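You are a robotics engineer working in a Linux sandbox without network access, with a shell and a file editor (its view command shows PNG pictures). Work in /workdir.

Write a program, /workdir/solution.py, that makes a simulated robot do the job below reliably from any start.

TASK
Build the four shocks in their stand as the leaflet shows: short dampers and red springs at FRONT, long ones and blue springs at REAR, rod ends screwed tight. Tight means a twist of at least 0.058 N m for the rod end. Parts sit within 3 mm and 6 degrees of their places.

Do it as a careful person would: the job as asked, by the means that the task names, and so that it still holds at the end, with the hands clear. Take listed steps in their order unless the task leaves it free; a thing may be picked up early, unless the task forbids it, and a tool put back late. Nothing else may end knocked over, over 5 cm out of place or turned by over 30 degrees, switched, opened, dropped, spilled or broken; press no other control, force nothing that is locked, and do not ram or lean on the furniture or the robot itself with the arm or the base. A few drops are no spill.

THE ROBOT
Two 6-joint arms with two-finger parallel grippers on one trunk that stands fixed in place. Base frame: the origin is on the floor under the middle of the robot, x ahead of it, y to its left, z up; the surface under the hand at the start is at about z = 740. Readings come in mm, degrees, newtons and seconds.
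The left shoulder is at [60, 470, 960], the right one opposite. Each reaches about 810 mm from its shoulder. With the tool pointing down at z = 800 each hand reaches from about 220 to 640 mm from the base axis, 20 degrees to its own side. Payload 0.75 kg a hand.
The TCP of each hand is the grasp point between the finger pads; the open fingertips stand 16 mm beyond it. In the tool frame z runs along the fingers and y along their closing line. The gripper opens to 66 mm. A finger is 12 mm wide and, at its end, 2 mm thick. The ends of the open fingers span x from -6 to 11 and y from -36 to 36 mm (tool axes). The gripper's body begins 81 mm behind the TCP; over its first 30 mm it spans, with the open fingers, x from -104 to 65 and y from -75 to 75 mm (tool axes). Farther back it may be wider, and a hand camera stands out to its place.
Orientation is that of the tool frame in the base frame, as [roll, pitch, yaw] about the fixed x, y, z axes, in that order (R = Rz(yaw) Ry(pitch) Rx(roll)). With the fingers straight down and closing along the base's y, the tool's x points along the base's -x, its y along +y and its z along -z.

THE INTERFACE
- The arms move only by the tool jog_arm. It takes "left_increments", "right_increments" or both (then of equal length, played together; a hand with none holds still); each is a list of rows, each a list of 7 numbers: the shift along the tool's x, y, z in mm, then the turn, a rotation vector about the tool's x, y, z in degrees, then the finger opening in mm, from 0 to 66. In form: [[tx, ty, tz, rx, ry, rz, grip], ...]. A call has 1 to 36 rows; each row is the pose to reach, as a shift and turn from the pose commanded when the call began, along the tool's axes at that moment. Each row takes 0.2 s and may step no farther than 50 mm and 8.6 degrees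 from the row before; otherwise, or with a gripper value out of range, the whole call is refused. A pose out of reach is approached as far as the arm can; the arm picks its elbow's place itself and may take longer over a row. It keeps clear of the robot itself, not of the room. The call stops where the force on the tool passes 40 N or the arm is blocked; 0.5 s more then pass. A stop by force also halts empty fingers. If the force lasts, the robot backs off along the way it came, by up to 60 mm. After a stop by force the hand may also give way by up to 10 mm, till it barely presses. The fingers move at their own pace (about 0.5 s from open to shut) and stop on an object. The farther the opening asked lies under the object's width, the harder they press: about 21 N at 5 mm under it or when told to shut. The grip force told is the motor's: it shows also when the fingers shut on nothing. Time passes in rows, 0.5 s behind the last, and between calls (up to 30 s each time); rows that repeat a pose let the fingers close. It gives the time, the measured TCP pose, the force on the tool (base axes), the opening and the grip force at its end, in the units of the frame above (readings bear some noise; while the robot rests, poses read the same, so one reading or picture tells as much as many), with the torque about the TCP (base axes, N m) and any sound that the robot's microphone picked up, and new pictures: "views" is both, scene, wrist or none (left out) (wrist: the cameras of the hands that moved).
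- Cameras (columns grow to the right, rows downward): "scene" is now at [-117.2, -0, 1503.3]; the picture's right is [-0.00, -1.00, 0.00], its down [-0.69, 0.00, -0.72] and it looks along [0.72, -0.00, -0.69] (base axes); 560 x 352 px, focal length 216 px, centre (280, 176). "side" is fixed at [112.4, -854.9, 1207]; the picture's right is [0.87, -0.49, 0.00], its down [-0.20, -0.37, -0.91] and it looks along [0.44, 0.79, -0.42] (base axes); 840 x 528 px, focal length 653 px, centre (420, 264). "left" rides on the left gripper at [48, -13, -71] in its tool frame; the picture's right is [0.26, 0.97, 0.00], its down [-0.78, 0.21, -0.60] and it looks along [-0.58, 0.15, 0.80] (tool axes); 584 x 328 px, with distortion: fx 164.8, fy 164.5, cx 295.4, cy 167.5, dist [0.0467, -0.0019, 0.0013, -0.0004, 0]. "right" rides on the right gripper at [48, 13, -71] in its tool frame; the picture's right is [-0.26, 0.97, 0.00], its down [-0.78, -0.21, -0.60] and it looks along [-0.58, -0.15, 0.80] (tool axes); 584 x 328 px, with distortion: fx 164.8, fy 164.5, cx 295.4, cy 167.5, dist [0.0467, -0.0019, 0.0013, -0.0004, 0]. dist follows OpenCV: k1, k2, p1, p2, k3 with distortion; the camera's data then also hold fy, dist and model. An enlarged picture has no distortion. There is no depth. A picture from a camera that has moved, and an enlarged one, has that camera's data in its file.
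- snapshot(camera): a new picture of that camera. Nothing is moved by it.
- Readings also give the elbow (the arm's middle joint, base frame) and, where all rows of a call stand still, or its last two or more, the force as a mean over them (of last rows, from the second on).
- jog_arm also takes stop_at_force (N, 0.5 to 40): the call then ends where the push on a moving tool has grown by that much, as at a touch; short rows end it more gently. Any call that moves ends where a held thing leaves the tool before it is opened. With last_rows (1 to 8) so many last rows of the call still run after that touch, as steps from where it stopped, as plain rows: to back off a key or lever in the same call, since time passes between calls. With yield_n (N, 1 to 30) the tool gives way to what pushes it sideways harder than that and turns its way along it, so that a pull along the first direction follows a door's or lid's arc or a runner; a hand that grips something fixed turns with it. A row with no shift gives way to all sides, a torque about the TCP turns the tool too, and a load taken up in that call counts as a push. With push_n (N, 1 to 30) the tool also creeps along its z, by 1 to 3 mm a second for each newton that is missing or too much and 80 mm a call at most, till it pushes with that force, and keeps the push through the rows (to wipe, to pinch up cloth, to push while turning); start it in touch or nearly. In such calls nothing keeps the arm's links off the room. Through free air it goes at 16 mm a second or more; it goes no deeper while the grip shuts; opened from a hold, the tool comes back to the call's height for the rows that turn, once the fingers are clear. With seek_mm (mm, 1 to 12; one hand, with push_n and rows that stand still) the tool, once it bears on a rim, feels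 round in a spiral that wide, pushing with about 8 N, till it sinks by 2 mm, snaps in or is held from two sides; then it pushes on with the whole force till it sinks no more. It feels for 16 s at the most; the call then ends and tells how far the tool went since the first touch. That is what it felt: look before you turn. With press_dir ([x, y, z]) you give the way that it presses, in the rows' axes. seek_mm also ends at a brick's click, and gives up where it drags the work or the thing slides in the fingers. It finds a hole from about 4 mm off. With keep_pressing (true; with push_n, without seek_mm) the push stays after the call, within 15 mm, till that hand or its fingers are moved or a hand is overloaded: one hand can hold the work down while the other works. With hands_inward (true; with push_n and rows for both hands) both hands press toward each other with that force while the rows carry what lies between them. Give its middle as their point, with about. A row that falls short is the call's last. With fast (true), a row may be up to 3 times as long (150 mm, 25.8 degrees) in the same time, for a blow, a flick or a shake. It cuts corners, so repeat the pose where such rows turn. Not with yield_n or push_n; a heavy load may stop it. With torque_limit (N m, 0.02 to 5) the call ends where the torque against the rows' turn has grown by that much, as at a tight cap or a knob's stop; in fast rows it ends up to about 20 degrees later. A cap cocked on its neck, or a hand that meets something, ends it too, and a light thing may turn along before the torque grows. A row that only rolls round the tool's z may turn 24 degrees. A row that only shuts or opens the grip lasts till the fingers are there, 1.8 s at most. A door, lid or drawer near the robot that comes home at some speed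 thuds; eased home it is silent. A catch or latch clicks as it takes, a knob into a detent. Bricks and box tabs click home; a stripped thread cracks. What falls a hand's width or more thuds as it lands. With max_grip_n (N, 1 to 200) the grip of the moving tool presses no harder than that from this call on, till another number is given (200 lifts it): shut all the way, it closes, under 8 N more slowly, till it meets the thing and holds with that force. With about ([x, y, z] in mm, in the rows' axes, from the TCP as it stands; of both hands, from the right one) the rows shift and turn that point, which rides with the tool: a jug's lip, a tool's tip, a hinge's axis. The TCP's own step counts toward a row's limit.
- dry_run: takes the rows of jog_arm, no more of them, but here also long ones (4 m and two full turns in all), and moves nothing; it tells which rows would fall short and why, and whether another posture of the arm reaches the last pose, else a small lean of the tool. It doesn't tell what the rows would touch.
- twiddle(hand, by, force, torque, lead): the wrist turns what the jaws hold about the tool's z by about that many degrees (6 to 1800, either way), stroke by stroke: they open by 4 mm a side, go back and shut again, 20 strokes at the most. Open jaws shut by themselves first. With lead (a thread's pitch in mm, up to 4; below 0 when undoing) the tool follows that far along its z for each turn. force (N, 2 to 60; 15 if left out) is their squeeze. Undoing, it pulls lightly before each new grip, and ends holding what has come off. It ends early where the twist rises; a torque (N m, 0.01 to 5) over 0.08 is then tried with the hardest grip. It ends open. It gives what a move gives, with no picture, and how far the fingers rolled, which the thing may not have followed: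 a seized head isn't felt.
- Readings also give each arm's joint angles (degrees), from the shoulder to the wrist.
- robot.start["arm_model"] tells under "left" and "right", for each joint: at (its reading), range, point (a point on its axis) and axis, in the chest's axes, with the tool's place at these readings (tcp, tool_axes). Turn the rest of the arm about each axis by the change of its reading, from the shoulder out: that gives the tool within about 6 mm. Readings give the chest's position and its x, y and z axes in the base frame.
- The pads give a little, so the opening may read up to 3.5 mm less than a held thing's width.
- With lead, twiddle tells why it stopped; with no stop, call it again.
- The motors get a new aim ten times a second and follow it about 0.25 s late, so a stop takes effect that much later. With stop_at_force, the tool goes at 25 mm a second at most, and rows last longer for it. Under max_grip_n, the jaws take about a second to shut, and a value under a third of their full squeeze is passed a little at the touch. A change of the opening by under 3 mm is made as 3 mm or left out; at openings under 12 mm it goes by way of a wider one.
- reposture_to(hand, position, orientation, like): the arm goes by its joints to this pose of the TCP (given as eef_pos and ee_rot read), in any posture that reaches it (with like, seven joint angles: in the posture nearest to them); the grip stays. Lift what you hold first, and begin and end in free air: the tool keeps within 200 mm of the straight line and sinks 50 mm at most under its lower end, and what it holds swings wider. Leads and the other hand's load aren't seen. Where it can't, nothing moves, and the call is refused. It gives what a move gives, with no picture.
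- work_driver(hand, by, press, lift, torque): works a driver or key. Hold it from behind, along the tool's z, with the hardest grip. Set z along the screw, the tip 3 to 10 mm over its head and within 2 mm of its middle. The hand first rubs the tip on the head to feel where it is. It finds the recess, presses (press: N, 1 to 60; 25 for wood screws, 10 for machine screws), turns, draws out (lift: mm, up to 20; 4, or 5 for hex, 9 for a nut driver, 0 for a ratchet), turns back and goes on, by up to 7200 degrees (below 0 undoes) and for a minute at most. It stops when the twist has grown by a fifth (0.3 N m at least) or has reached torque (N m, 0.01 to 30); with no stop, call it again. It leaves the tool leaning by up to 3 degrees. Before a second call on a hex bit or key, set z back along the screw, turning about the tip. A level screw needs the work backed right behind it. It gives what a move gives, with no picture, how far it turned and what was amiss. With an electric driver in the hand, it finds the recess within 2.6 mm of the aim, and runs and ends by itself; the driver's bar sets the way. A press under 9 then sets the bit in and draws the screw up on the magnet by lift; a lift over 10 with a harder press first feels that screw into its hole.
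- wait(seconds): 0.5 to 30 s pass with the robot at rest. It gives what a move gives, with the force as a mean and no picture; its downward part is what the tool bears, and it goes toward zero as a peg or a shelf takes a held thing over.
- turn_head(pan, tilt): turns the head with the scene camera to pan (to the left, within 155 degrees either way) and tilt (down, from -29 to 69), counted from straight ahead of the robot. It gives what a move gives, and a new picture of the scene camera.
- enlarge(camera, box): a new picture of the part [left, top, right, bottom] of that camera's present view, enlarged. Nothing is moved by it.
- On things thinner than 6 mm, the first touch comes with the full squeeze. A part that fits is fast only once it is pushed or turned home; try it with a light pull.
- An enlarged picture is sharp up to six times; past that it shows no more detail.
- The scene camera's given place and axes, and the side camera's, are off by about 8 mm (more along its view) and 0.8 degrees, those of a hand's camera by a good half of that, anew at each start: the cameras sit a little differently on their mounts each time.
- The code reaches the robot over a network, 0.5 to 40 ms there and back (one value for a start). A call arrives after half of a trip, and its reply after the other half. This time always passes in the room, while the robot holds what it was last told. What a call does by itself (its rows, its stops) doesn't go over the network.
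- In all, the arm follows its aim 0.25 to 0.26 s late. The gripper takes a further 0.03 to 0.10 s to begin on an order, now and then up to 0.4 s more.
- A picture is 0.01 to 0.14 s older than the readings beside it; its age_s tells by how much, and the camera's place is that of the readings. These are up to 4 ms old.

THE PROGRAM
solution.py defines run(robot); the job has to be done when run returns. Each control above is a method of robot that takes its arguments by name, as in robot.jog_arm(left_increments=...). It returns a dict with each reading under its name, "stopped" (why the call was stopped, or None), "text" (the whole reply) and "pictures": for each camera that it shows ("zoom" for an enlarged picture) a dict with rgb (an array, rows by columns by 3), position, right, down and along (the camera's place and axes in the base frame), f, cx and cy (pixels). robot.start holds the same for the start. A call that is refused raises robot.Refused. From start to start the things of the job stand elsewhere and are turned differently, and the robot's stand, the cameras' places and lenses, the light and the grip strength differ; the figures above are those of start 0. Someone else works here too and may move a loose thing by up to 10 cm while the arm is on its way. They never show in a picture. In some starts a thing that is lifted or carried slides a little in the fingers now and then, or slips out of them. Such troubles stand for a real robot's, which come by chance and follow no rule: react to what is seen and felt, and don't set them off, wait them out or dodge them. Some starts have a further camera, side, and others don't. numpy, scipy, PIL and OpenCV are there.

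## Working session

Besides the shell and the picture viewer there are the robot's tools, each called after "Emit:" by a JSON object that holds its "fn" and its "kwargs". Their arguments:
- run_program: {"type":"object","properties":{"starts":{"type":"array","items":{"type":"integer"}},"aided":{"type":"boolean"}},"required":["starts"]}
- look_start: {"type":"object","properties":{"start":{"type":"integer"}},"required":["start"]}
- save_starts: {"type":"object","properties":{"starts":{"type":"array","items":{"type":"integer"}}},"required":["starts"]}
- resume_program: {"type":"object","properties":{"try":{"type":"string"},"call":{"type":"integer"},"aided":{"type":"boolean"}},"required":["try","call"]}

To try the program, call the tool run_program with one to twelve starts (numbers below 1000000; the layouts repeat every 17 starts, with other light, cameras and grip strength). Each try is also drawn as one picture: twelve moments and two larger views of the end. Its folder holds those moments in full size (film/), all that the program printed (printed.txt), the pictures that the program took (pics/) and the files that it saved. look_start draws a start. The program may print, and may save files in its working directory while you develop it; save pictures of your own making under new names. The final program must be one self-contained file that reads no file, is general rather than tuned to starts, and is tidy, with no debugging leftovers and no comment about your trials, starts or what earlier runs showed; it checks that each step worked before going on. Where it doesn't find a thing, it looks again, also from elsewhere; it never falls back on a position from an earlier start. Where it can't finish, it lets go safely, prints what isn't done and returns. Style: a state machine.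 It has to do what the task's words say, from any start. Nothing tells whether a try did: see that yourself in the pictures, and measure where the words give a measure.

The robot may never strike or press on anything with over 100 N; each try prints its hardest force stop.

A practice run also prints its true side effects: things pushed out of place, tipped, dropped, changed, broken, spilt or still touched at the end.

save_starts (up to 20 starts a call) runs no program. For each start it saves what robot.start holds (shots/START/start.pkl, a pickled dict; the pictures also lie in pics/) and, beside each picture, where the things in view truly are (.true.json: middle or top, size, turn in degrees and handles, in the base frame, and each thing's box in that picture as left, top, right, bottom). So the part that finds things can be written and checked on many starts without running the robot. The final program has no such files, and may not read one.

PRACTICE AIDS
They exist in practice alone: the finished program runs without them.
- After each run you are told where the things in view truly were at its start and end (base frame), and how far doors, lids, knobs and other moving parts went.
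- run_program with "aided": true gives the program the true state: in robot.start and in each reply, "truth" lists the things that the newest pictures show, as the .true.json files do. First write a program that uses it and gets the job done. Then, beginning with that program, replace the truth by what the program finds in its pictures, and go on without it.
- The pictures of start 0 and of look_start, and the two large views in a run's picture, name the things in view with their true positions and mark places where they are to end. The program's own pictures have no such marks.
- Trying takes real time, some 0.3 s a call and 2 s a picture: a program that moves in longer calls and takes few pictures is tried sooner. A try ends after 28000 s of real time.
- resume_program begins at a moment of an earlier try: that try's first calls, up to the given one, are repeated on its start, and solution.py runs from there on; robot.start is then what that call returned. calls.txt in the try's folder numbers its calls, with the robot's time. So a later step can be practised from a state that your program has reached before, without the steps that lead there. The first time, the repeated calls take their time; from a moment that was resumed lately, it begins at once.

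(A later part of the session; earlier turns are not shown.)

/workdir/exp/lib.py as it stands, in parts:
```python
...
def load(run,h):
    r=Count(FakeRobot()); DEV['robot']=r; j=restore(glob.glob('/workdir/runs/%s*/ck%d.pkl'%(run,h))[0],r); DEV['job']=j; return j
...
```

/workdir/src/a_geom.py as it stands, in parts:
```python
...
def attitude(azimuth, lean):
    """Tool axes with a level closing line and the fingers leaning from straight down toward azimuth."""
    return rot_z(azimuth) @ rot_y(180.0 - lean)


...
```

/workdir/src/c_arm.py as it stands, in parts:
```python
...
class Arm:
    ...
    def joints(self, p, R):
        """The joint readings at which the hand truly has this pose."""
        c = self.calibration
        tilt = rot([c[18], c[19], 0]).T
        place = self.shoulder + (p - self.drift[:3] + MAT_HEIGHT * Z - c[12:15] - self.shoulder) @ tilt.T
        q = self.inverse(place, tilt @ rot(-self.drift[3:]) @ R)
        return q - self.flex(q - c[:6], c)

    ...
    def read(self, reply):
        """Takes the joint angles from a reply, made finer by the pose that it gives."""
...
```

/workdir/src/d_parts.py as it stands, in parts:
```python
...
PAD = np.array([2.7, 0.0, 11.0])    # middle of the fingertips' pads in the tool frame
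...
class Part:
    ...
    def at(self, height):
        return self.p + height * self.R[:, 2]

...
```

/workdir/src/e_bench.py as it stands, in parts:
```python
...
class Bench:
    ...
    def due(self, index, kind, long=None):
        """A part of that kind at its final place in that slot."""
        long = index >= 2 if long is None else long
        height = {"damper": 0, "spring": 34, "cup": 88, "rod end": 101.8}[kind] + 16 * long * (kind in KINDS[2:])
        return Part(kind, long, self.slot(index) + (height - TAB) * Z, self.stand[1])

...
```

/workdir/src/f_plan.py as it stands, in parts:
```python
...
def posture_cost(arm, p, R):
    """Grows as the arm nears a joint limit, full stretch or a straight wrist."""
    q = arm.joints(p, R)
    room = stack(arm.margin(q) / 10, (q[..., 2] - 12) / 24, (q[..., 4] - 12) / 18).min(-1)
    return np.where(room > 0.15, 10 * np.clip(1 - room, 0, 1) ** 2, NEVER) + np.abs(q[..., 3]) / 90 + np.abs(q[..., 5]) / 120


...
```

```bash
cd /workdir; cat src/e_bench.py src/d_sight.py
```

```text
# ---------------------------------------------------------------- what stands where

CELL = 2.5
CELLS = stack(np.arange(190, 860, CELL)[:, None], np.arange(-660, 660, CELL), 0)


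def chart(views, points, picture):
    """What picture(view) shows at these points in each view; nan where they are hidden."""
    layers = []
    for view in views:
        uv = view.project(points)
        layers.append(np.where(view.inside(uv) & (sample(view.blocked, uv) < 0.5), sample(picture(view), uv), np.nan))
    return np.array(layers)


def shown(views, height, colour):
    """The cells over which some view shows that colour."""
    return (chart(views, CELLS + height * Z, lambda view: view.colour(colour)) > 0.5).any(0)


def morph(mask, operation, radius):
    size = 2 * int(radius / CELL) + 1
    disc = cv2.getStructuringElement(cv2.MORPH_ELLIPSE, (size, size))
    return cv2.morphologyEx(np.pad(mask, size).astype(np.uint8), operation, disc)[size:-size, size:-size] > 0


def blobs(mask, least_area, cells=CELLS):
    """The cells of each connected patch of at least that many square mm."""
    count, labels, stats, _ = cv2.connectedComponentsWithStats(mask.astype(np.uint8))
    return [cells[labels == k] for k in range(1, count) if stats[k, cv2.CC_STAT_AREA] * CELL ** 2 >= least_area]


def bare(views, part):
    """Whether some view shows the mat or a board through the part's place."""
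    heights = part.middle + part.height * np.linspace(-0.15, 0.15 + 0.25 * (part.kind == "rod end"), 5)
    for view in views:
        points = np.array([part.at(h) + spread(3.1, 1.5, view.R.T[:2]) for h in heights])
        ground = chart([view], points, lambda view: np.maximum(view.colour("mat"), view.colour("wood")))
        own = chart([view], points, lambda view: evidence(view, part.shape, part.p))
        if part.radius * view.scale(part.p) > 3 and ground.mean() > 0.75 and own.mean() < 0.05:
            return True
    return False


class Bench:
    """The stand with the parts mounted in each slot, the loose parts, and what else is in the way."""

    def __init__(self):
        self.stand = self.table = None
        self.boards, self.leaflet, self.loose = {}, [], []
        self.shocks = [[] for _ in SLOT_PLACES]
        self.tight = [False] * len(SLOT_PLACES)

    def slot(self, index):
        p, R = self.stand
        return p + SLOT_PLACES[index] * R[:, 1]

    def mounted(self):
        return [part for shock in self.shocks for part in shock]

    def due(self, index, kind, long=None):
        """A part of that kind at its final place in that slot."""
        long = index >= 2 if long is None else long
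        height = {"damper": 0, "spring": 34, "cup": 88, "rod end": 101.8}[kind] + 16 * long * (kind in KINDS[2:])
        return Part(kind, long, self.slot(index) + (height - TAB) * Z, self.stand[1])

    def wanting(self, part):
        """The slots that still lack a part of that sort."""
        return [index for index, shock in enumerate(self.shocks)
                if len(shock) <= KINDS.index(part.kind) and str(self.due(index, part.kind)) == str(part)]

    def parked(self, index):
        """The loose damper that waits in that slot, if any."""
        return next((part for part in self.loose if part.kind == "damper" and norm((part.p - self.slot(index))[:2]) < 6), None)

    def stand_slabs(self):
        if self.stand is None:
            return []
        p, R = self.stand
        return [Slab(p, atan2(R[1, 0], R[0, 0]), (23, half), top) for half, top in ((121, STAND_TOP), (143, 8))]

    def obstacles(self, *left_out, more=()):
        parts = [part for part in self.loose + self.mounted() if part not in left_out] + list(more)
        boards = list(self.boards.values())
        posts = [post for part in parts for post in part.posts()] + [peg for board in boards for peg in board.pegs()]
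        return Obstacles(posts, self.stand_slabs() + boards + self.leaflet)

    def missing(self):
        """One part of each sort that is short, and how many are."""
        names = [str(part) for part in self.loose + self.mounted()]
        sorts = [(Part(kind, long), 2) for kind in KINDS[:2] for long in (False, True)] + [(Part(kind), 4) for kind in KINDS[2:]]
        return [(part, count - names.count(str(part))) for part, count in sorts if names.count(str(part)) < count]

    def lacking(self):
        return sum(count for _, count in self.missing())

    def find_stand(self, views):
        found = []
        for cells in blobs(shown(views, STAND_TOP, "red"), 400):
            shifts, p = spread(8, 2.0), cells.mean(0) + [0, -56, STAND_TOP]
            for R in rot_z(np.array([0.0, -4, 4])):
                scores = sum(match(views, shape, p, R, shifts) for shape in STAND) / len(STAND)
                found.append((scores.max(), p + shifts[scores.argmax()], R))
        score, p, R = max(found, key=lambda item: item[0], default=(0, None, None))
        if score > 0.5:
            self.stand = fit(views, STAND, p, R, [3, 3, 0.2, 0.02, 0.02, 3])[:2]

    def find_table(self, views):
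        """Finds the leaflet, by the long straight edge at which the mat ends, and the mat's free extent."""
        layers = chart(views, CELLS, lambda view: view.colour("mat"))
        share = ((np.nansum(layers, 0) + 0.03) / (np.isfinite(layers).sum(0) + 0.1)).astype(np.float32)
        found = []
        for yaw in np.arange(-25.0, 26.0):
            places = stack(np.arange(590, 850, CELL)[:, None], np.arange(-500, 500, CELL), 0) @ rot_z(yaw).T
            mat = sample(share, (places - CELLS[0, 0])[..., 1::-1] / CELL)
            score = ndimage.uniform_filter1d(mat[:-16] - mat[3:-13] - 0.2 * mat[16:], int(430 / CELL), axis=1)
            row, column = np.unravel_index(score.argmax(), score.shape)
            found.append((score.max(), Slab(places[row, column] + 94 * heading(yaw), yaw, (92, 222), 300, 0.3)))
        self.leaflet = [max(found, key=lambda item: item[0])[1]]
        table = morph(morph(morph((layers > 0.5).any(0), cv2.MORPH_OPEN, 8), cv2.MORPH_CLOSE, 70), cv2.MORPH_ERODE, 15)
        self.table = table & ~np.any([slab.aside(CELLS) < 3 for slab in self.stand_slabs() + self.leaflet], 0)

    def find_boards(self, views):
        """Finds the dampers' rack and the rod ends' peg board."""
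        wood = shown(views, 1, "wood") & shown(views, BOARD_TOP - 1, "wood") & self.table
        wood &= ~shown(views, 0, "mat") & ~shown(views, BOARD_TOP - 1, "mat")
        for cells in blobs(morph(morph(wood, cv2.MORPH_OPEN, 3), cv2.MORPH_CLOSE, 16), 4000):
            middle, size, yaw = cv2.minAreaRect(cells[:, :2].astype(np.float32))
            yaw, size = (yaw, size) if size[0] < size[1] else (yaw + 90, size[::-1])
            top = RACK_TOP if size[0] + size[1] > 235 else BOARD_TOP
            if size[1] > 155:
                self.boards[top] = Slab(np.r_[middle, 0], wrap(yaw, 180), np.array(size) / 2 + 1, top)

    def floor(self, points):
        """The height of the mat or board under these points."""
        return np.max([0 * points[..., 0]] + [top * (board.aside(points) < 0) for top, board in self.boards.items()], 0)

    def gone(self, views):
        return [part for part in self.loose + self.mounted() if bare(views, part)]

    def forget(self, parts):
        self.loose = [part for part in self.loose if part not in parts]
        for index, shock in enumerate(self.shocks):
            while any(part in parts for part in shock):
                shock.pop()
                self.tight[index] = False

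    def forget_loose(self):
        self.loose = [part for part in self.loose if any(part is self.parked(index) for index in range(4))]

    def proposals(self, views, sort):
        """Resting poses in which a part of that sort would explain a patch of its colour, each with its score."""
        blurred = {id(view): cv2.blur(view.colour(sort.shape.colour), (5, 5)) for view in views}
        floor = self.floor(CELLS)
        for order, (height, attitudes) in enumerate(sort.rests()):
            points = CELLS + (floor + height)[..., None] * Z
            layers = chart(views, points, lambda view: blurred[id(view)])
            agreed = ((layers > 0.3).sum(0) > (layers <= 0.3).sum(0)) & self.table
            if sort.kind == "damper" and order == 0:
                rack = self.boards.get(RACK_TOP)
                agreed &= rack is not None and (floor == RACK_TOP) & (np.abs((CELLS - rack.middle) @ heading(rack.yaw)) < 12)
            for cells in blobs(morph(agreed, cv2.MORPH_CLOSE, 3), 12 if sort.height < 30 else 150, points):
                middle = cells.mean(0)
                poses = [(middle - sort.middle * R[:, 2], R) for R in attitudes]
                score, p, R = search(views, sort.shape, poses[::2], cells[::len(cells) // 150 + 1] - middle)
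                if score > 0.3:
                    poses = [(p + sort.middle * (R - other)[:, 2], other) for other in attitudes if norm(rotvec(other @ R.T)) < 20]
                    score, p, R = search(views, sort.shape, poses, spread(2.6, 1.2))
                    yield score - 0.03 * (order > 0), sort.moved(p, R)

    def refine(self, views, part, reach):
        """Fits a resting part to the views, in the ways that it may rest; returns the match and the share that fits."""
        middle, rests = part.at(part.middle), part.rests()
        poses = [part.moved(part.p, R) for R in rests[0][1] @ part.R] if part.upright() else []
        if part.kind == "cup" or not part.upright():
            ground = np.r_[middle[:2], self.floor(middle)]
            poses += [part.resting(ground + height * Z, R) for height, attitudes in rests[part.kind != "cup":] for R in attitudes
                      if part.kind == "cup" or angle(R[:, 2], part.R[:, 2]) < 50]
        rolls = np.arange(0, 180, 12.0) if part.kind == "damper" and not part.upright() else [0.0]
        turn = 0.1 if part.upright() and part.kind in KINDS[:2] else 15
        part.p, part.R, *quality = locate(views, part.detail(), [(pose.p, pose.R) for pose in poses], spread(reach, 1.0),
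                                          [2, 2, 0.5, 0.05, 0.05, turn], part.middle, rolls)
        return quality

    def find_mounted(self, views):
        """Adds the missing parts that these views show at their places in the stand."""
        for index, shock in enumerate(self.shocks):
            if len(shock) < len(KINDS) and not self.parked(index):
                due = [self.due(index, KINDS[len(shock)], long) for long in ([None] if shock else [False, True])]
                score, part = max(((match(views, part.shape, part.p, part.R)[0], part) for part in due), key=lambda item: item[0])
                if score > 0.55 and any(str(sort) == str(part) for sort, _ in self.missing()) and not bare(views, part):
                    (shock if index in self.wanting(part) else self.loose).append(part)

    def find_parts(self, views, least):
        """Adds the loose parts, not yet accounted for, that match these views at least that well."""
        outlines = [slab.corners() for slab in self.stand_slabs()]
        views = [view.masked(outlines + [piece for part in self.loose + self.mounted() for piece in part.hull()], 1.5) for view in views]
        low = [view.masked([slab.corners() for slab in self.leaflet]) for view in views]
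        found = [item for sort, _ in self.missing() for item in self.proposals(low if sort.height < 30 else views, sort)]
        for score, part in sorted(found, key=lambda item: -item[0] - 0.1 * (item[1].kind == "damper")):
            wanted = any(str(sort) == str(part) for sort, _ in self.missing())
            apart = all(part.distance(other) > -6 for other in self.loose)
            if wanted and apart and score > least and match(views, part.shape, part.p, part.R)[0] > least - 0.08:
                self.refine(views, part, 2.0)
                if part.kind == "damper" and part.upright():
                    part.R = rot_z(self.boards[RACK_TOP].yaw)
                self.loose.append(part)
                views = [view.masked(part.hull(), 0.5) for view in views]
# ---------------------------------------------------------------- fitting shapes to pictures

def evidence(view, shape, point):
    """Where the picture has the shape's colour; a spring's coils are closed into one patch."""
    colour = view.colour(shape.colour)
    if shape.solid:
        return colour
    reach = 7.0 * view.scale(point)
    key = shape.colour, round(np.log(reach) * 4)
    if key not in view.maps:
        pad = int(reach) + 2
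        away = cv2.distanceTransform(np.pad(colour < 0.5, pad, constant_values=True).astype(np.uint8), cv2.DIST_L2, 5)
        depth = cv2.distanceTransform((away < reach).astype(np.uint8), cv2.DIST_L2, 5)[pad:-pad, pad:-pad]
        view.maps[key] = cv2.GaussianBlur(ramp(depth - reach, -1.0, 1.0).astype(np.float32), (0, 0), 1.0)
    return view.maps[key]


def outline(view, shape, p, R, spacing=0.8):
    """Points of the shape (in its own frame) that make its outline in the view, and the outward normals."""
    hulls, from_below = [], shape.creased and (view.p - p) @ R[:, 2] < 7
    for points in shape.pieces[::-1 if from_below else 1] + shape.covers:
        uv = view.project(points @ R.T + p)
        order = cv2.convexHull(uv.astype(np.float32), returnPoints=False)[:, 0]
        along = np.roll(uv[order], -1, 0) - uv[order]
        hulls.append((points[order], uv[order], unit(along[:, ::-1] * [1, -1]), norm(along)))
    found, scale = [], view.scale(p)
    for k, (points, uv, normals, lengths) in enumerate(hulls[:len(shape.pieces)]):
        ends = np.cumsum(lengths)
        at = np.arange(0, ends[-1], max(spacing * scale, ends[-1] / 150))
        edge = np.searchsorted(ends, at, "right")
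        share = ((ends[edge] - at) / lengths[edge])[:, None]
        spots = share * points[edge] + (1 - share) * np.roll(points, -1, 0)[edge]
        beyond = view.project(spots @ R.T + p) + 0.3 * scale * normals[edge]
        free = np.ones(len(at), bool)
        for _, corners, outward, _ in hulls[:k] + ([] if shape.creased else hulls[k + 1:]):
            free &= (beyond @ outward.T - dot(corners, outward)).max(1) > 0
        found.append((spots[free], normals[edge][free]))
    return [np.concatenate(column) for column in zip(*found)]


def match(views, shape, p, R, shifts=np.zeros((1, 3))):
    """For each shift of the pose: how far the shape's colour, or any contrast, ends at its outline (1 at best)."""
    hits, count, whole = 0.0, 0.0, 5
    for view in views:
        if not view.inside(view.project(p), -60 * view.scale(p)):
            continue
        points, normals = outline(view, shape, p, R, spacing=1.6)
        step = ((1.2 if shape.colour else 0.5) * view.scale(p) + 1.0) * normals
        uv = view.project(points @ R.T + p + shifts[:, None])
        seen = view.inside(uv + step) * (1 - sample(view.blocked, uv + step)) * (1 - sample(view.blocked, uv - step))
        if shape.colour:
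            inner, outer = (sample(evidence(view, shape, p), uv + side) for side in (-step, step))
            edge = inner * (1 - (0.4 if shape.creased else 0.8) * outer)
        else:
            across, along = (norm(np.log((sample(view.smooth(), uv + side) + 8) / (sample(view.smooth(), uv - side) + 8)))
                             for side in (step, step[:, ::-1] * [-1, 1]))
            edge = ramp(across - 1.5 * along, 0.01, 0.12)
        hits = hits + (seen * edge).sum(1)
        count, whole = count + seen.sum(1), max(whole, len(points))
    return np.zeros(len(shifts)) + hits / np.maximum(count, views[0].demand * whole * min(len(views), 2))


def spread(radius, step, axes=(X, Y)):
    """Shifts that fill a disc."""
    ticks = step * np.arange(-int(radius / step), int(radius / step) + 1)
    shifts = np.stack(np.meshgrid(ticks, ticks), -1).reshape(-1, 2)
    return shifts[norm(shifts) <= radius] @ np.array(axes)


def search(views, shape, poses, shifts):
    """The best of these poses under the best of these shifts, as (score, p, R)."""
    best = (-1.0, None, None)
    for p, R in poses:
        scores = match(views, shape, p, R, shifts)
        if scores.max() > best[0]:
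            best = scores.max(), p + shifts[scores.argmax()], R
    return best


def edges(view, shape, p, R, reach):
    """The outline's points in view, their normals, and where along these the picture has the shape's edge."""
    points, normals = outline(view, shape, p, R)
    scale = view.scale(p)
    uv = view.project(points @ R.T + p)
    side = int(max(0.35 * scale, 2))
    span = int(max(reach * scale, 2))
    band = uv[:, None] + normals[:, None] * np.arange(-span - side, span + side + 1)[:, None]
    near = slice(span, span + 2 * side + 1)
    seen = view.inside(band[:, near]).all(1) & (sample(view.blocked, band[:, near]).max(1) < 0.5)
    points, normals, uv, band = points[seen], normals[seen], uv[seen], band[seen]
    if not seen.any():
        return points, normals, np.zeros(0), np.zeros(0)
    colour = sample(evidence(view, shape, p), band) if shape.colour else np.ones(band.shape[:2])
    values = np.sqrt(sample(view.rgb, band) / view.mat[1]) if shape.solid else colour[..., None]
    slope = norm(ndimage.gaussian_filter1d(values, max(1.0, 0.08 * scale), axis=1, order=1, mode="nearest"))
    usable = view.inside(band, 2) * (1 - sample(view.blocked, band))
    strength = (slope * usable)[:, side:-side] * colour[:, :-2 * side] * (1 - (0.4 if shape.creased else 0.9) * colour[:, 2 * side:])
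    strength *= 1 - 0.4 * np.linspace(-1, 1, 2 * span + 1) ** 2
    peak, rows = strength[:, 1:-1].argmax(1) + 1, np.arange(len(points))
    before, top, after = (slope[rows, peak + side + k] for k in (-1, 0, 1))
    fine = np.clip(0.5 * (before - after) / np.minimum(before - 2 * top + after, -1e-6), -1, 1)
    quality = np.minimum(strength[rows, peak] / 0.012, 1) ** 2
    return points, normals, dot(uv, normals) + peak - span + fine, quality


def fit(views, shapes, p, R, doubt, pivot=None, frame=np.eye(3), start=None, reaches=(2.5, 1.5, 0.8, 0.5)):
    """Refines a pose by the shapes' edges in the views; returns it and the share of the outline that fits.

    doubt holds the standard errors of the given pose: shifts along the frame's axes and turns round the pivot.
    """
    pivot, doubt = p if pivot is None else pivot, np.array(doubt, float)

    def posed(x):
        turn = rot(frame @ x[3:])
        return pivot + turn @ (p - pivot) + frame @ x[:3], turn @ R

    x, share = np.zeros(6), 0.0
    if start is not None:
        x[3:] = rotvec(start[1] @ R.T) @ frame
        x[:3] = (start[0] - posed(x)[0]) @ frame
    for reach in reaches:
        found = [(view, shape, *edges(view, shape, *posed(x), reach)) for view in views for shape in shapes]
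        quality = np.concatenate([item[-1] for item in found])
        if len(quality) < 10:
            return *posed(x), 0.0

        def misfit(x):
            now_p, now_R = posed(x)
            return np.concatenate([(seen - dot(view.project(points @ now_R.T + now_p), normals)) / view.scale(p)
                                   for view, _, points, normals, seen, _ in found])

        noise = np.concatenate([np.full(len(points), shape.roughness + 0.5 / view.scale(p)) for view, shape, points, *_ in found])
        for step in range(4):
            error = misfit(x)
            slope = np.array([error - misfit(x + 0.01 * e) for e in np.eye(6)]).T / 0.01
            weight = quality / (2 * noise) ** 2 / (1 + (error / np.maximum(reach * 0.6 ** step, 1.5 * noise)) ** 2) ** 2
            x = x + np.linalg.solve(slope.T @ (slope * weight[:, None]) + np.diag(doubt ** -2),
                                    slope.T @ (weight * error) - x / doubt ** 2)
        share = ((np.abs(misfit(x)) < 0.15 + 1.5 * noise) & (quality > 0.3)).mean()
    return *posed(x), share


def locate(views, shape, poses, shifts, doubt, pivot, yaws=(0.0,)):
    """Searches round each pose and fits the likeliest finds, turning them round that height of their axis.

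    Returns the best as (p, R, match, share of the outline that fits).
    """
    finds = sorted((search(views, shape, [pose], shifts) for pose in poses), key=lambda find: -find[0])[:5]
    fits = [fit(views, [shape], p, R @ rot_z(yaw), doubt, p + pivot * R[:, 2]) for _, p, R in finds for yaw in yaws]
    return max(((p, R, match(views, shape, p, R)[0], share) for p, R, share in fits), key=lambda find: find[2] + 2 * find[3])
```

```bash
cd /workdir; cat sh.py; cat nt.sh; ./nt.sh 036_start0 17 19 | cut -c1-1500; python3 sh.py 036_start0 h18_seated c=2 s=1
```

```text
import sys
exec(open('/workdir/exp/lib.py').read())
a=sys.argv[1:]; kw=dict(x.split('=') for x in a if '=' in x); a=[x for x in a if '=' not in x]
sel=[]
for x in a[1:]:
    if x[0].isdigit(): r=[int(t) for t in x.split('-')]; sel+=list(range(r[0],r[-1]+1))
    else: sel.append(x)
show(a[0],sel or None,int(kw.get('c',4)),float(kw.get('s',.7)),gain=float(kw.get('g',1)))
#!/bin/sh
# nt.sh RUN from to
awk -v a=${2:-0} -v b=${3:-999} '/^HOP (turn )?[0-9]/{h=($2=="turn")?$3:$2} h>=a&&h<=b' runs/$1/notes.txt | grep -v "^gone \[\]\|guide\|^carried\|^watch\|^calib" | sed 's/^  parts.*//' | cut -c1-${W:-130} | awk '/^HOP/{printf "\n"} NF{printf "%s; ",$0} END{print ""}' | sed 's/-0\.0\([,)]\)/0\1/g; s/\([(,]\)0\.0\([,)]\)/\10\2/g'

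HOP 17 c(359,-68) R 14/25>38/25#2 c3 @1563; sight 0.91 0.97 (-0.4,0.1,0.1) (0,0,-0.3); grip 0.64 23.9; gauge 0.70 0.91 (0.7,0.1,0.2) (-0.6,-0.2,0); depth 16.9 38:(0.7,-0.2,2.1)(3.5,-0.1,-16.9); gauge 0.74 0.91 (0,0.1,-0.1) (0,0.2,0.1); depth 16.8 23:(0.2,-0.2,1.7)(2.5,-0.8,-16.8); gauge 0.69 0.89 (0,0,0) (0.1,0,0.0); depth 18.7 26:(0.4,-0.2,1.8)(4.3,-0.1,-18.7); check 0.75 0.91 (0.2,0.4,-0.3) (0.1,-0.4,0); 
HOP 18 e(549,-330) R 10/20>83/20#2 c2 @1679; sight 1.00 0.99 (0.1,0,-0.3) (0,0.0,-7.0); grip 2.0 12.7; gauge 0.91 0.90 (-1.7,-0.6,0.6) (2.0,4.7,2.2); depth 1.6 16:(-0.2,-0.3,1.5)(3.8,0.5,-1.6); first (-0.5,-2.7,-0.2) 12.7; screwed 26 2 ;    79>-7 e1.5 g7.0/7.0 t-0.00 | 79>-7 e1.8 g12.7/12.7 t-0.01 | 79>-7 e0.6 g7.3/7.0 t0.00 | 79>-7 e1.2 g12.7/12.7 t-0.01 | 79>-7 e1; seated 0.05 0.03 (0.9,-4.7,0.2) 0.07; search 6 [('rod end', 1)]; 
HOP 19 e(553,-372) R 16/20>83/20#2 c2 @1951; sight 0.99 1.0 (-1.6,-0.7,-0.4) (0,0.0,-2.6); grip 1.4 12.7; gauge 0.92 1.0 (2.6,-0.7,0.6) (-1.5,-7.7,1.9); gauge 0.90 0.94 (-0.5,0,-0.3) (0.4,-1.1,-4.1); depth 3.2 9:(1.2,-0.5,1.7)(-0.1,-0.3,-3.2); gauge 0.98 0.94 (1.4,-0.5,0) (-4.7,1.9,6.3); depth 4.1 15:(-0.8,-0.2,1.9)(1.3,-0.2,-4.1); gauge 0.98 0.74 (-0.6,1.1,0.2) (12.1,-3.0,-3.2); gauge 0.82 0.54 (-1.8,-0.2,-1.3) (-16.6,2.3,2.1); depth -6.6 18:(2.5,2.4,6.6); gauge 0.33 0.18 (-1.1,3.4,-3.9) (7.0,-0.2,-4.0); TROUBLE place the rod end does not show between the fingers; 
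HOP away e(505,-75) RP 84/29>15/30(361,-66) c7 @2049; laid 1.8; search 2 []; 
```

View /workdir/v/a.png

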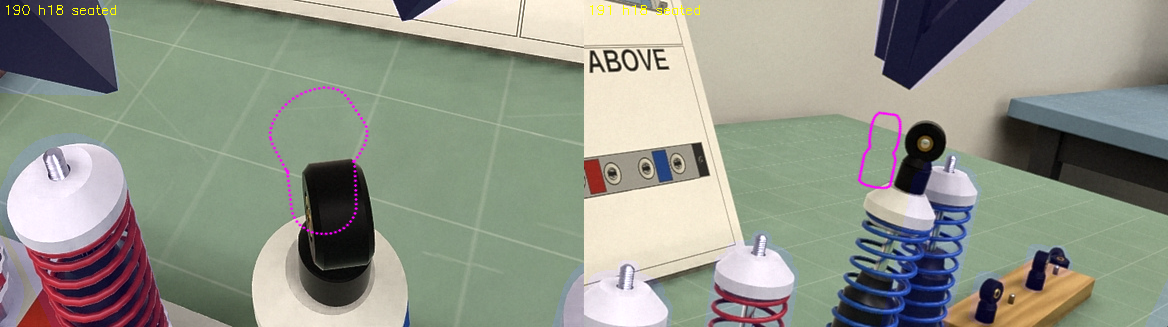

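```bash
cd /workdir; for s in 0 1 4 5; do echo "== $s"; grep -A1 "^screwed" runs/036_start$s/notes.txt | grep -v "^--" | awk '/^screwed/{print; next} {n=split($0,a,"|"); s=""; for(i=n-5;i<=n;i++) s=s a[i] "|"; print s}'; grep "^seated" runs/036_start$s/notes.txt; done
```

```text
== 0
screwed 26 2 
 79>-7 e1.1 g12.7/12.7 t0.00 | 79>-7 e0.6 g7.0/7.0 t-0.01 | 79>-6 e1.6 g13.0/13.0 t-0.17 | 80>-6 e1.3 g7.8/10.9 t-0.26 | 80>14 e0.4 g14.0/7.8 t-0.17 STOP stopped in r | 43>16 e0.8 g8.6/7.5 t-0.15 STOP stopped in r|
screwed 1 2 
||||   43>30 e1.1 g7.8/7.8 t-0.19 STOP stopped in r | 43>29 e0.9 g7.5/7.8 t-0.11 STOP stopped in r|
screwed 28 2 
 79>-7 e1.4 g13.0/13.0 t-0.16 | 79>-6 e1.3 g8.1/9.1 t-0.30 | 80>-6 e1.0 g14.3/8.6 t-0.29 | 80>-6 e0.5 g14.3/8.3 t-0.26 | 80>-2 e1.3 g14.0/7.8 t-0.17 STOP stopped in r | 83>-2 e1.6 g14.0/7.8 t-0.11 STOP stopped in r|
screwed 28 2 
 -4>-89 e1.4 g12.7/13.0 t-0.12 | -3>-89 e0.6 g7.3/8.8 t-0.24 | -3>-89 e0.8 g14.3/8.1 t-0.26 | -3>-90 e0.4 g14.0/7.5 t-0.20 | -4>-79 e1.4 g14.6/8.3 t-0.19 STOP stopped in r | 0>-38 e3.1 g14.3/0.0 t-0.02 STOP stopped in r|
screwed 26 2 
 86>0 e1.6 g12.7/12.7 t-0.02 | 86>0 e1.3 g8.3/7.8 t-0.05 | 86>0 e0.8 g13.0/13.0 t-0.17 | 86>1 e1.6 g8.8/10.4 t-0.28 | 87>26 e0.9 g13.8/8.3 t-0.14 STOP stopped in r | 50>29 e1.0 g8.3/8.1 t-0.15 STOP stopped in r|
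seated 0.05 0.03 (0.9,-4.7,0.2) 0.07
seated 0.98 0.86 (0.3,0.1,-0.4) 0.45
seated 0.98 0.86 (0.3,-0.0,-0.3) 0.73
seated 0.97 0.99 (0.3,0.1,-0.4) 0.63
seated 0.94 0.87 (-0.1,-0.4,-0.0) 0.44
seated 0.99 0.84 (0.3,0.1,-0.1) 0.66
== 1
screwed 26 2 
 86>0 e0.7 g12.5/12.5 t-0.06 | 86>0 e0.4 g6.7/6.7 t-0.05 | 86>1 e0.9 g12.8/12.6 t-0.23 | 87>2 e0.8 g7.0/7.0 t-0.42 | 88>80 e0.6 g13.6/13.6 t-0.07 STOP stopped in r | 78>70 e1.2 g14.1/13.8 t-0.06 STOP stopped in r|
screwed 25 2 
 86>1 e1.0 g7.0/7.0 t-0.01 | 87>0 e0.9 g12.6/12.6 t-0.03 | 86>1 e0.4 g6.9/6.7 t-0.06 | 87>1 e0.9 g12.8/12.6 t-0.16 | 87>67 e0.4 g7.0/7.0 t-0.15 STOP stopped in r | 65>61 e0.7 g8.2/7.7 t-0.04 STOP stopped in r|
screwed 26 2 
 -4>-90 e0.7 g12.6/12.6 t-0.06 | -4>-90 e0.9 g6.9/6.7 t-0.03 | -4>-90 e0.5 g12.6/12.6 t-0.11 | -4>-89 e1.2 g10.2/10.1 t-0.28 | -3>-52 e1.4 g13.6/7.0 t-0.16 STOP stopped in r | -40>-53 e2.1 g7.0/7.0 t-0.09 STOP stopped in r|
screwed 2 2 
 -4>-89 e0.9 g12.8/12.6 t-0.07 | -3>-89 e0.8 g7.0/6.9 t-0.04 | -3>-89 e0.9 g12.6/12.6 t-0.25 | 0>-89 e1.4 g7.0/7.0 t-0.32 | -3>-14 e0.6 g13.8/13.8 t-0.15 STOP stopped in r | -16>-22 e0.5 g14.1/13.9 t-0.06 STOP stopped in r|
seated 0.94 0.93 (0.0,-0.0,-0.4) 0.36
seated 0.97 0.84 (-0.3,0.3,0.3) 1.1
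seated 0.96 0.86 (-0.2,-0.3,-0.2) 1.1
seated 0.95 1.0 (-0.2,0.1,-0.2) 0.83
seated 1.00 0.96 (-0.2,-0.4,-0.1) 0.81
== 4
screwed 26 2 
 86>0 e0.8 g12.7/12.5 t0.00 | 86>0 e1.2 g6.8/6.8 t-0.02 | 86>0 e1.2 g12.7/12.5 t-0.02 | 86>1 e0.3 g6.8/6.8 t-0.17 | 87>73 e1.8 g13.0/13.0 t-0.10 STOP stopped in r | 71>52 e0.9 g13.3/13.3 t-0.12 STOP stopped in r|
screwed 24 2 
 87>1 e1.8 g12.5/12.5 t-0.11 | 87>1 e1.1 g7.0/7.0 t-0.00 | 87>0 e1.5 g12.7/12.7 t0.01 | 86>1 e1.4 g7.0/6.8 t-0.05 | 87>48 e1.5 g12.7/12.5 t-0.00 STOP stopped in r | 50>8 e1.2 g12.5/12.5 t-0.07 STOP stopped in r|
screwed 26 2 
 -5>-90 e1.4 g12.5/12.5 t-0.06 | -4>-90 e0.2 g7.0/6.8 t-0.09 | -4>-90 e1.5 g12.7/12.7 t-0.15 | -4>-89 e1.4 g6.8/7.0 t-0.31 | -3>-12 e1.5 g14.0/13.8 t-0.09 STOP stopped in r | -14>-79 e2.8 g14.3/7.0 t-0.17 STOP stopped in r|
screwed 26 2 
 4>-82 e1.0 g12.7/12.5 t-0.02 | 4>-82 e0.4 g6.8/6.8 t0.01 | 4>-81 e1.1 g12.5/12.5 t-0.23 | 5>-81 e1.5 g7.0/7.0 t-0.37 | 5>-8 e1.0 g13.8/13.8 t-0.18 STOP stopped in r | -10>-18 e1.3 g13.8/13.8 t-0.19 STOP stopped in r|
seated 0.99 0.91 (0.1,-0.0,-0.5) 0.36
seated 0.97 0.94 (-0.2,0.3,0.2) 0.52
seated 0.99 0.94 (0.1,-0.5,-0.2) 0.96
seated 1.0 0.91 (0.2,-0.1,-0.1) 0.54
== 5
screwed 25 2 
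 86>-0 e1.7 g9.1/8.3 t0.03 | 86>0 e0.7 g12.5/12.5 t-0.05 | 86>0 e1.0 g7.3/7.0 t0.01 | 86>0 e1.7 g12.7/12.5 t-0.13 | 86>66 e0.8 g8.1/7.8 t-0.06 STOP stopped in r | 64>61 e1.6 g7.3/7.0 t-0.01 STOP stopped in r|
screwed 26 2 
 -3>-90 e1.1 g12.5/12.5 t-0.03 | -4>-89 e1.3 g6.8/6.8 t-0.11 | -3>-89 e0.3 g12.7/12.5 t-0.18 | -3>-89 e1.3 g7.0/7.0 t-0.29 | -3>-14 e0.5 g13.8/13.8 t-0.14 STOP stopped in r | -16>-23 e1.0 g13.8/13.8 t-0.05 STOP stopped in r|
screwed 25 2 
 4>-82 e0.7 g6.8/6.8 t0.01 | 4>-82 e1.7 g12.5/12.5 t-0.00 | 4>-82 e1.0 g7.0/6.8 t-0.01 | 4>-81 e0.9 g12.5/12.5 t-0.23 | 5>-12 e0.8 g7.0/7.0 t-0.12 STOP stopped in r | -14>-30 e1.7 g7.0/7.0 t-0.14 STOP stopped in r|
screwed 29 2 
 4>-11 e1.2 g7.0/7.0 t-0.11 STOP stopped in r | -13>-81 e0.9 g7.5/7.3 t-0.23 | 5>-13 e1.4 g13.8/13.8 t-0.18 STOP stopped in r | -15>-81 e0.8 g13.8/7.0 t-0.26 | 5>-4 e1.2 g13.5/14.0 t-0.12 STOP stopped in r | -6>-20 e0.3 g13.8/13.8 t-0.21 STOP stopped in r|
seated 0.98 0.85 (-0.1,0.4,0.1) 0.72
seated 0.99 0.91 (-0.0,-0.5,-0.3) 1.2
seated 0.99 0.94 (-0.1,-0.7,-0.1) 1.5
seated 0.98 1.0 (-0.0,-0.3,-0.3) 0.51
```

```bash
cd /workdir; ls runs/036_start0 | head -50; sed -n 1,5p runs/036_start0/calls.txt | cut -c1-300; grep -n "torque_limit" runs/036_start0/calls.txt | sed -n '22,28p' | cut -c1-400; grep -i "force" runs/036_start0/calls.txt | head -3 | cut -c1-300
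```

```text
calls.txt
ck1.pkl
ck10.pkl
ck11.pkl
ck12.pkl
ck13.pkl
ck14.pkl
ck15.pkl
ck16.pkl
ck17.pkl
ck18.pkl
ck19.pkl
ck2.pkl
ck20.pkl
ck22.pkl
ck23.pkl
ck24.pkl
ck25.pkl
ck26.pkl
ck27.pkl
ck3.pkl
ck4.pkl
ck5.pkl
ck6.pkl
ck7.pkl
ck8.pkl
ck9.pkl
film
film.png
log.pkl
notes.txt
pics
printed.txt
solution.py
1 1.5 s reposture_to
2 3.0 s reposture_to
3 5.1 s jog_arm
4 5.1 s snapshot
5 9.3 s jog_arm
```

```bash
cd /workdir; ./nt.sh 036_start0 23 24 | cut -c1-900; cat exp/lib.py | head -60; cat src/a_geom.py | sed -n 1,99p
```

```text
HOP 23 e(353,-69) R 15/25>90/25#1 c5 @2301; sight 0.99 1.0 (0.2,0,-0.4) (0,0.0,1.3); grip 0.55 12.7; gauge 1.0 0.99 (2.3,0.6,0.5) (-1.2,-8.6,9.6); gauge 0.92 0.92 (0.5,-0.7,-0.1) (0.1,0.3,-3.7); TROUBLE place the rod end has slid too far in the fingers; 
HOP away e(493,-33) RP 89/22>90/25(355,-68) c6 @2324; laid 0.05; search 2 []; 
HOP 24 e(359,-67) L -92/30>0/30#0 c2 @2378; sight 0.97 1.0 (-0.2,0.3,-0.5) (0,0,2.4); grip 1.5 12.7; gauge 0.85 0.94 (0.5,-0.3,0.3) (-0.2,-0.5,-1.8); depth 1.6 30:(0,-1.2,1.6)(2.2,0.5,-1.6); first (-1.2,-0.4,-0.7) 12.7; screwed 28 2 ;    -4>-90 e1.5 g7.5/7.5 t-0.01 | -4>-90 e0.5 g12.7/12.7 t0.06 | -4>-90 e1.1 g7.3/7.0 t0.02 | -4>-90 e1.5 g12.7/12.7 t0.02 | -4>-90; seated 0.94 0.87 (-0.1,-0.4,0) 0.44; 
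import glob,json,sys,pickle,os
import numpy as np
from PIL import Image
np.set_printoptions(precision=2,suppress=True,linewidth=200)
exec(''.join(open(f).read() for f in sorted(glob.glob('/workdir/src/*.py'))))
exec(open('/workdir/dev/hooks.py').read().replace("open('notes.txt','a').write(NOTES[-1]+'\\n')",'print(NOTES[-1])').replace('precision=1','precision=2'))
def loadpic(f):
    p=json.load(open(f[:-4]+'.json')); p['rgb']=np.array(Image.open(f).convert('RGB')); return p
def save(ims,fn='/workdir/v/a.png',cols=2):
    ims=[np.clip(i if i.ndim==3 else np.dstack([i]*3),0,255).astype(np.uint8) for i in ims]
    h=max(i.shape[0] for i in ims); w=max(i.shape[1] for i in ims); M=np.zeros((h*((len(ims)+cols-1)//cols),w*cols,3),np.uint8)
    for k,i in enumerate(ims): M[k//cols*h:k//cols*h+i.shape[0],k%cols*w:k%cols*w+i.shape[1]]=i
    Image.fromarray(M).save(fn)
def undump(d):
    if d['rgb'].ndim==1: d=dict(d,rgb=cv2.imdecode(d['rgb'],1),blocked=cv2.imdecode(d['blocked'],0))
    v=View.__new__(View); v.__dict__.update(d); v.rgb=v.rgb.astype(np.float32); v.maps={}
    v.blocked=d['blocked'].astype(np.float32) if 'blocked' in d else 0*v.rgb[...,0]
    if 'demand' not in d: v.demand=0.62 if v.rgb.shape[1]>600 else 0.25
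    if 'mat' not in d: v.mat=np.array([125,152,122.])
    return v
def label(im,t):
    im=np.clip(im,0,255).astype(np.uint8).copy(); cv2.putText(im,t,(3,14),0,0.45,(255,255,0),1); return im
def rectify(v,foot,axis,w,z0,z1,s=12,gain=1.0):
    side=unit(np.cross(foot+axis*(z0+z1)/2-v.p,axis)); us=np.arange(-w,w,1/s); zs=np.arange(z1,z0,-1/s)
    I=np.clip(255*(np.clip(sample(v.rgb,v.project(foot+us[None,:,None]*side+zs[:,None,None]*axis)),0,255)/255)**gain,0,255).astype(np.uint8).copy()
    for z in range(int(z0)+1,int(z1)):
        r=int((z1-z)*s); cv2.line(I,(0,r),(16 if z%5==0 else 7,r),(255,255,0))
        if z%5==0: cv2.putText(I,str(z),(18,r+4),0,.4,(255,255,0)); I[r,45::6]=(255,0,0)
    for u in range(-int(w),int(w)):
        c=int((u+w)*s); cv2.line(I,(c,0),(c,16 if u%5==0 else 7),(255,255,0))
        if u%5==0: I[::6,c]=(255,0,0)
    return I
def topview(v,c,hx,hy,z,s=4,step=10):
    xs=np.arange(c[0]+hx,c[0]-hx,-1/s); ys=np.arange(c[1]+hy,c[1]-hy,-1/s)
    I=np.clip(sample(v.rgb,v.project(stack(xs[:,None],ys[None],z))),0,255).astype(np.uint8).copy()
    for x in range(int(c[0]-hx)//step*step+step,int(c[0]+hx),step): r=int((c[0]+hx-x)*s); I[r,30::5]=(255,255,0); cv2.putText(I,str(x),(0,r+4),0,.35,(255,255,0))
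    for y in range(int(c[1]-hy)//step*step+step,int(c[1]+hy),step): r=int((c[1]+hy-y)*s); I[14::5,r]=(255,255,0); cv2.putText(I,str(y),(r-10,10),0,.3,(255,255,0))
    return I
def overlay(v,shape,p,R,t='',flip=True):
    I=np.clip(v.rgb+v.blocked[...,None]*[0,0,50],0,255).astype(np.uint8).copy(); pts,n=outline(v,shape,p,R)
    for u in v.project(pts@R.T+p): cv2.circle(I,tuple(np.clip(u*16,-1e6,1e6).astype(int).tolist()),10,(255,0,255),-1,cv2.LINE_AA,4)
    return label(I[::-1,::-1] if flip else I,t)
def show(run,sel=None,cols=4,sc=0.7,fn='/workdir/v/a.png',gain=1.0):
    PICS=pickle.load(open(glob.glob('/workdir/runs/%s*/log.pkl'%run)[0],'rb'))[0]; ims=[]
    for i,(k,(d,pts,*_)) in enumerate(PICS.items()):
        if sel is not None and not any(s==i or isinstance(s,str) and s.replace('_',' ') in k+' ' for s in sel): continue
        v=undump(d); I=np.clip(255*(v.rgb/255)**gain+v.blocked[...,None]*[0,0,30],0,255).astype(np.uint8).copy()
        if pts is not None:
            for u in v.project(pts): cv2.circle(I,tuple(np.clip(u*16,-1e6,1e6).astype(int).tolist()),12,(255,0,255),-1,cv2.LINE_AA,4)
        ims.append(label(cv2.resize(I[::-1,::-1] if I.shape[1]==584 else I,None,fx=sc,fy=sc,interpolation=cv2.INTER_AREA),k))
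    save(ims,fn,cols)
class FakeRobot:
    def __init__(s,n=0): s.start=pickle.load(open('/workdir/shots/%d/start.pkl'%n,'rb')); s.Refused=Exception
def table(c,tilts,lo=-90,hi=90):
    m=(SPINS>=lo)&(SPINS<=hi); print('   ',' '.join('%3d'%x for x in SPINS[m]))
    for t,r in zip(tilts,c): print('%3d'%t,' '.join('  .' if x>=NEVER else '%3d'%x for x in r[m]))
def pano(n,ks=(0,)):
    o=pickle.load(open(sorted(glob.glob('/workdir/runs/*_start%d/pano.pkl'%n))[-1],'rb')); return [undump(o[s,k]) for k in ks for s in('left','right')],o['cal']
def cmap(v):
    C=dict(black=(255,0,255),white=(255,255,255),red=(255,0,0),blue=(0,80,255),wood=(200,150,0),mat=(0,70,0))
import copy
from collections import namedtuple

import cv2
import numpy as np
from scipy import ndimage
from scipy.optimize import least_squares
from scipy.spatial import cKDTree
from scipy.spatial.transform import Rotation

# World frame: mm and degrees, z = 0 on the mat, x and y along the mat's printed grid.
X, Y, Z = np.eye(3)
GRID = 50.0
MAT_HEIGHT = 740.0


class Trouble(Exception):
    """A step did not work out; the state machine takes stock and tries again."""


# ---------------------------------------------------------------- geometry

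def norm(v):
    return np.linalg.norm(v, axis=-1)


def unit(v):
    v = np.asarray(v, float)
    return v / np.maximum(norm(v), 1e-9)[..., None]


def sin(a):
    return np.sin(np.radians(a))


def cos(a):
    return np.cos(np.radians(a))


def atan2(y, x):
    return np.degrees(np.arctan2(y, x))


def wrap(a, period=360.0):
    return (a + period / 2) % period - period / 2


def dot(a, b):
    return np.sum(a * b, axis=-1)


def stack(*columns):
    return np.stack(np.broadcast_arrays(*columns), -1).astype(float)


def heading(a):
    return stack(cos(a), sin(a), 0)


def rot(vector):
    return Rotation.from_rotvec(np.radians(vector)).as_matrix()


def rotvec(R):
    return np.degrees(Rotation.from_matrix(R).as_rotvec())


def rot_z(a):
    c, s = cos(a), sin(a)
    return stack(c, -s, 0, s, c, 0, 0, 0, 1).reshape(np.shape(a) + (3, 3))


def rot_y(a):
    c, s = cos(a), sin(a)
    return stack(c, 0, s, 0, 1, 0, -s, 0, c).reshape(np.shape(a) + (3, 3))


def attitude(azimuth, lean):
    """Tool axes with a level closing line and the fingers leaning from straight down toward azimuth."""
    return rot_z(azimuth) @ rot_y(180.0 - lean)


def azimuth(R):
    """The way that a tool faces, read off its closing line."""
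    return atan2(-R[0, 1], R[1, 1])


def leaning(R):
    return atan2(-R[2, 0], -R[2, 2])


def angle(a, b):
    return atan2(norm(np.cross(a, b)), dot(a, b))


def turn_between(a, b):
    return rot(unit(np.cross(a, b)) * angle(a, b))
```

```bash
cd /workdir; python3 - <<'E'
import re,numpy as np
for s in (0,1,4,5):
    L=open(f'runs/036_start{s}/notes.txt').read().split('\n')
    hop=None
    for i,l in enumerate(L):
        if l.startswith('HOP'): hop=l
        if l.startswith('screwed'):
            t=[int(round(100*float(x))) for x in re.findall(r' t(-?[\d.]+)',L[i+1])]
            print(s,hop.split()[4] if 'turn' not in hop else 'turn',' '.join('%d'%-x for x in t))
E
```

```text
0 10/20>83/20#2 0 1 0 1 3 1 -1 0 -4 2 1 1 2 1 -1 0 3 4 1 -1 2 0 1 17 26 17 15
0 turn 19 11
0 -1/20>83/20#3 3 4 3 3 0 0 4 4 2 0 2 0 -2 -1 2 4 3 4 3 5 2 2 1 16 30 29 26 17 11
0 -92/30>0/30#0 1 -6 -2 -2 -2 -3 4 -1 -2 0 -1 4 3 -5 2 -2 -5 6 -2 -2 -3 2 9 12 24 26 20 19 2
0 15/25>90/25#1 2 2 -1 2 2 3 0 3 3 -1 1 2 -2 0 1 1 2 7 1 5 -1 2 5 17 28 14 15
1 13/25>90/25#3 4 4 1 6 2 3 1 1 3 8 9 4 8 9 0 4 1 4 0 3 -3 6 5 23 42 7 6
1 -4/45>90/45#2 11 2 -1 2 6 3 3 8 0 6 -4 -7 -1 1 1 -4 6 0 4 5 1 3 6 16 15 4
1 -73/30>0/30#1 -3 -1 -2 -5 -3 -7 -1 -1 -1 -6 1 3 1 -5 -2 -4 -2 3 2 -5 -2 6 3 11 28 16 9
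1 turn -1 -1 -1 1 -5 -1 0 4 -4 -1 2 0 -3 7 -2 6 -1 11 -3 -2 -3 7 4 25 32 15 6
4 50/25>90/25#3 0 2 0 7 4 5 4 -3 -2 1 -1 9 7 3 2 1 0 1 1 2 -1 0 2 2 17 10 12
4 105/40>90/40#2 -4 -1 -2 4 2 0 -1 -6 2 6 -5 3 1 7 1 -1 -5 7 -1 11 0 -1 5 0 7
4 -75/30>0/30#1 5 5 4 3 2 4 2 4 10 9 6 10 -4 3 3 -3 5 2 2 9 0 6 9 15 31 9 17
4 -90/30>8/30#0 -5 0 -4 3 -7 3 -4 3 -1 2 -5 -1 -1 6 1 5 -2 0 -1 -4 -3 2 -1 23 37 18 19
5 -14/40>90/40#3 -3 -2 -4 1 -4 1 -3 1 -1 -3 -1 -5 2 -4 3 -2 2 3 1 3 -3 5 -1 13 6 1
5 -75/30>0/30#2 2 1 3 -2 -1 4 1 3 2 8 1 0 1 5 -6 6 1 7 -1 0 4 3 11 18 29 14 5
5 -60/30>8/30#1 -6 0 -3 2 -1 3 -2 -3 1 1 1 0 -1 0 0 6 2 -1 -5 -1 -1 0 1 23 12 14
5 -60/30>8/30#0 -4 5 -2 0 -1 1 0 2 10 3 4 6 9 14 -2 7 -1 1 10 0 0 -1 -3 19 11 23 18 26 12 21
```

```bash
cd /workdir; sed -n 60,100p exp/lib.py; cat > /tmp/t.py <<'E'
exec(open('/workdir/exp/lib.py').read())
job=load('036_start0',23); A=job.arms[0]; b=job.bench
g=b.due(1,'rod end')
print(A.limits)
for az in (90,82,75):
  for lean in (18,22,25,30,35):
    R=attitude(az,lean); p=g.at(18.5)-R@PAD
    print(az,lean,A.joints(p,R),posture_cost(A,p,R), posture_cost(A,p+30*Z,R))
E
python3 /tmp/t.py
```

```text
    C=dict(black=(255,0,255),white=(255,255,255),red=(255,0,0),blue=(0,80,255),wood=(200,150,0),mat=(0,70,0))
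    return sum(v.colour(k)[...,None]*np.array(c) for k,c in C.items())
def things(n): return json.load(open('/workdir/shots/%d/pics/000_scene.true.json'%(n%17)))['things']
def compare(B,n):
    out=[]; left=list(B.loose)
    for t in things(n):
        c=np.array(t['centre'])-[0,0,740]; nm=t['name'].replace('spring cup','cup'); cand=[p for p in left if str(p)==nm]
        p=min(cand,key=lambda p:norm(p.at(p.height/2)-c),default=None)
        if p is None or norm(p.at(p.height/2)-c)>15: out.append('MISSING %s %s'%(nm,c)); continue
        left.remove(p); tilt=angle(p.R[:,2],Z); e=p.at(p.height/2)-c
        if abs(e[2])>2.5 or abs(tilt-t['tilt'])>6.5 or norm(e)>9: out.append('%s %s err %s tilt %.0f/%d'%(nm,c,e.round(),tilt,t['tilt']))
        elif nm=='rod end' and tilt<10 and abs(wrap(atan2(p.R[1,0],p.R[0,0])-t['yaw']-90,180))>12: out.append('yaw %s %.0f'%(c,wrap(atan2(p.R[1,0],p.R[0,0])-t['yaw']-90,180)))
    return out+['EXTRA %s %s'%(p,p.p.round()) for p in left]
def wides(n):
    o=pickle.load(open(sorted(glob.glob('/workdir/runs/*_start%d/pano.pkl'%n))[-1],'rb')); return [undump(o[s,k,'w']) for k in (0,1,2) for s in('left','right')]
def load(run,h):
    r=Count(FakeRobot()); DEV['robot']=r; j=restore(glob.glob('/workdir/runs/%s*/ck%d.pkl'%(run,h))[0],r); DEV['job']=j; return j
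def pics(run,name):
    P=pickle.load(open(glob.glob('/workdir/runs/%s*/log.pkl'%run)[0],'rb'))[0]
    return [(undump(v[0]),*v[2]) for k,v in P.items() if name.replace('_',' ') in k+' ']
[[-175.    175.  ]
 [ -92.78   81.22]
 [   4.    166.78]
 [-175.    175.  ]
 [   2.    126.  ]
 [-175.    175.  ]]
90 18 [ 39.97  71.32  15.83  15.83  81.51 -47.91] 7.635968050858057 1000.5519736596868
90 22 [ 38.93  66.6   25.97  19.61  74.08 -51.14] 2.388904593345071 4.976623818142349
90 25 [ 38.15  64.21  31.41  22.72  69.72 -53.8 ] 1.067026122077566 2.1156058456127735
90 30 [ 36.86  61.29  38.61  28.48  63.68 -58.83] 0.8067558803874442 0.7885126446043149
90 35 [ 35.58  59.25  44.39  35.02  58.84 -64.72] 0.9284654918663605 0.8911710299674225
82 18 [ 40.57  67.81  22.69  14.1   76.33 -40.11] 3.5664137129552422 1000.4767181679457
82 22 [ 39.67  63.63  31.7   17.62  68.96 -43.14] 0.8759788115757352 1.9236858723050805
82 25 [ 38.99  61.3   36.98  20.59  64.27 -45.76] 0.6101457240733228 0.7293142361980365
82 30 [ 37.84  58.33  44.23  26.31  57.5  -50.96] 0.7169838930137067 0.6873507292992138
82 35 [ 36.71  56.17  50.22  33.15  51.83 -57.36] 0.8463077409311921 0.8056710889624118
75 18 [ 41.17  65.76  26.67  12.29  72.97 -32.75] 1.9193938758782794 4.412187109575507
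75 22 [ 40.41  61.71  35.38  15.44  65.34 -35.5 ] 0.4740398077551675 0.8455085660730415
75 25 [ 39.83  59.37  40.65  18.16  60.31 -37.96] 0.5180876415144013 0.49851414530747323
75 30 [ 38.86  56.31  48.03  23.58  52.83 -43.01] 0.620407588350778 0.591504331168817
75 35 [ 37.89  54.04  54.21  30.43  46.34 -49.55] 0.7510084584188981 0.7087945308783017
```

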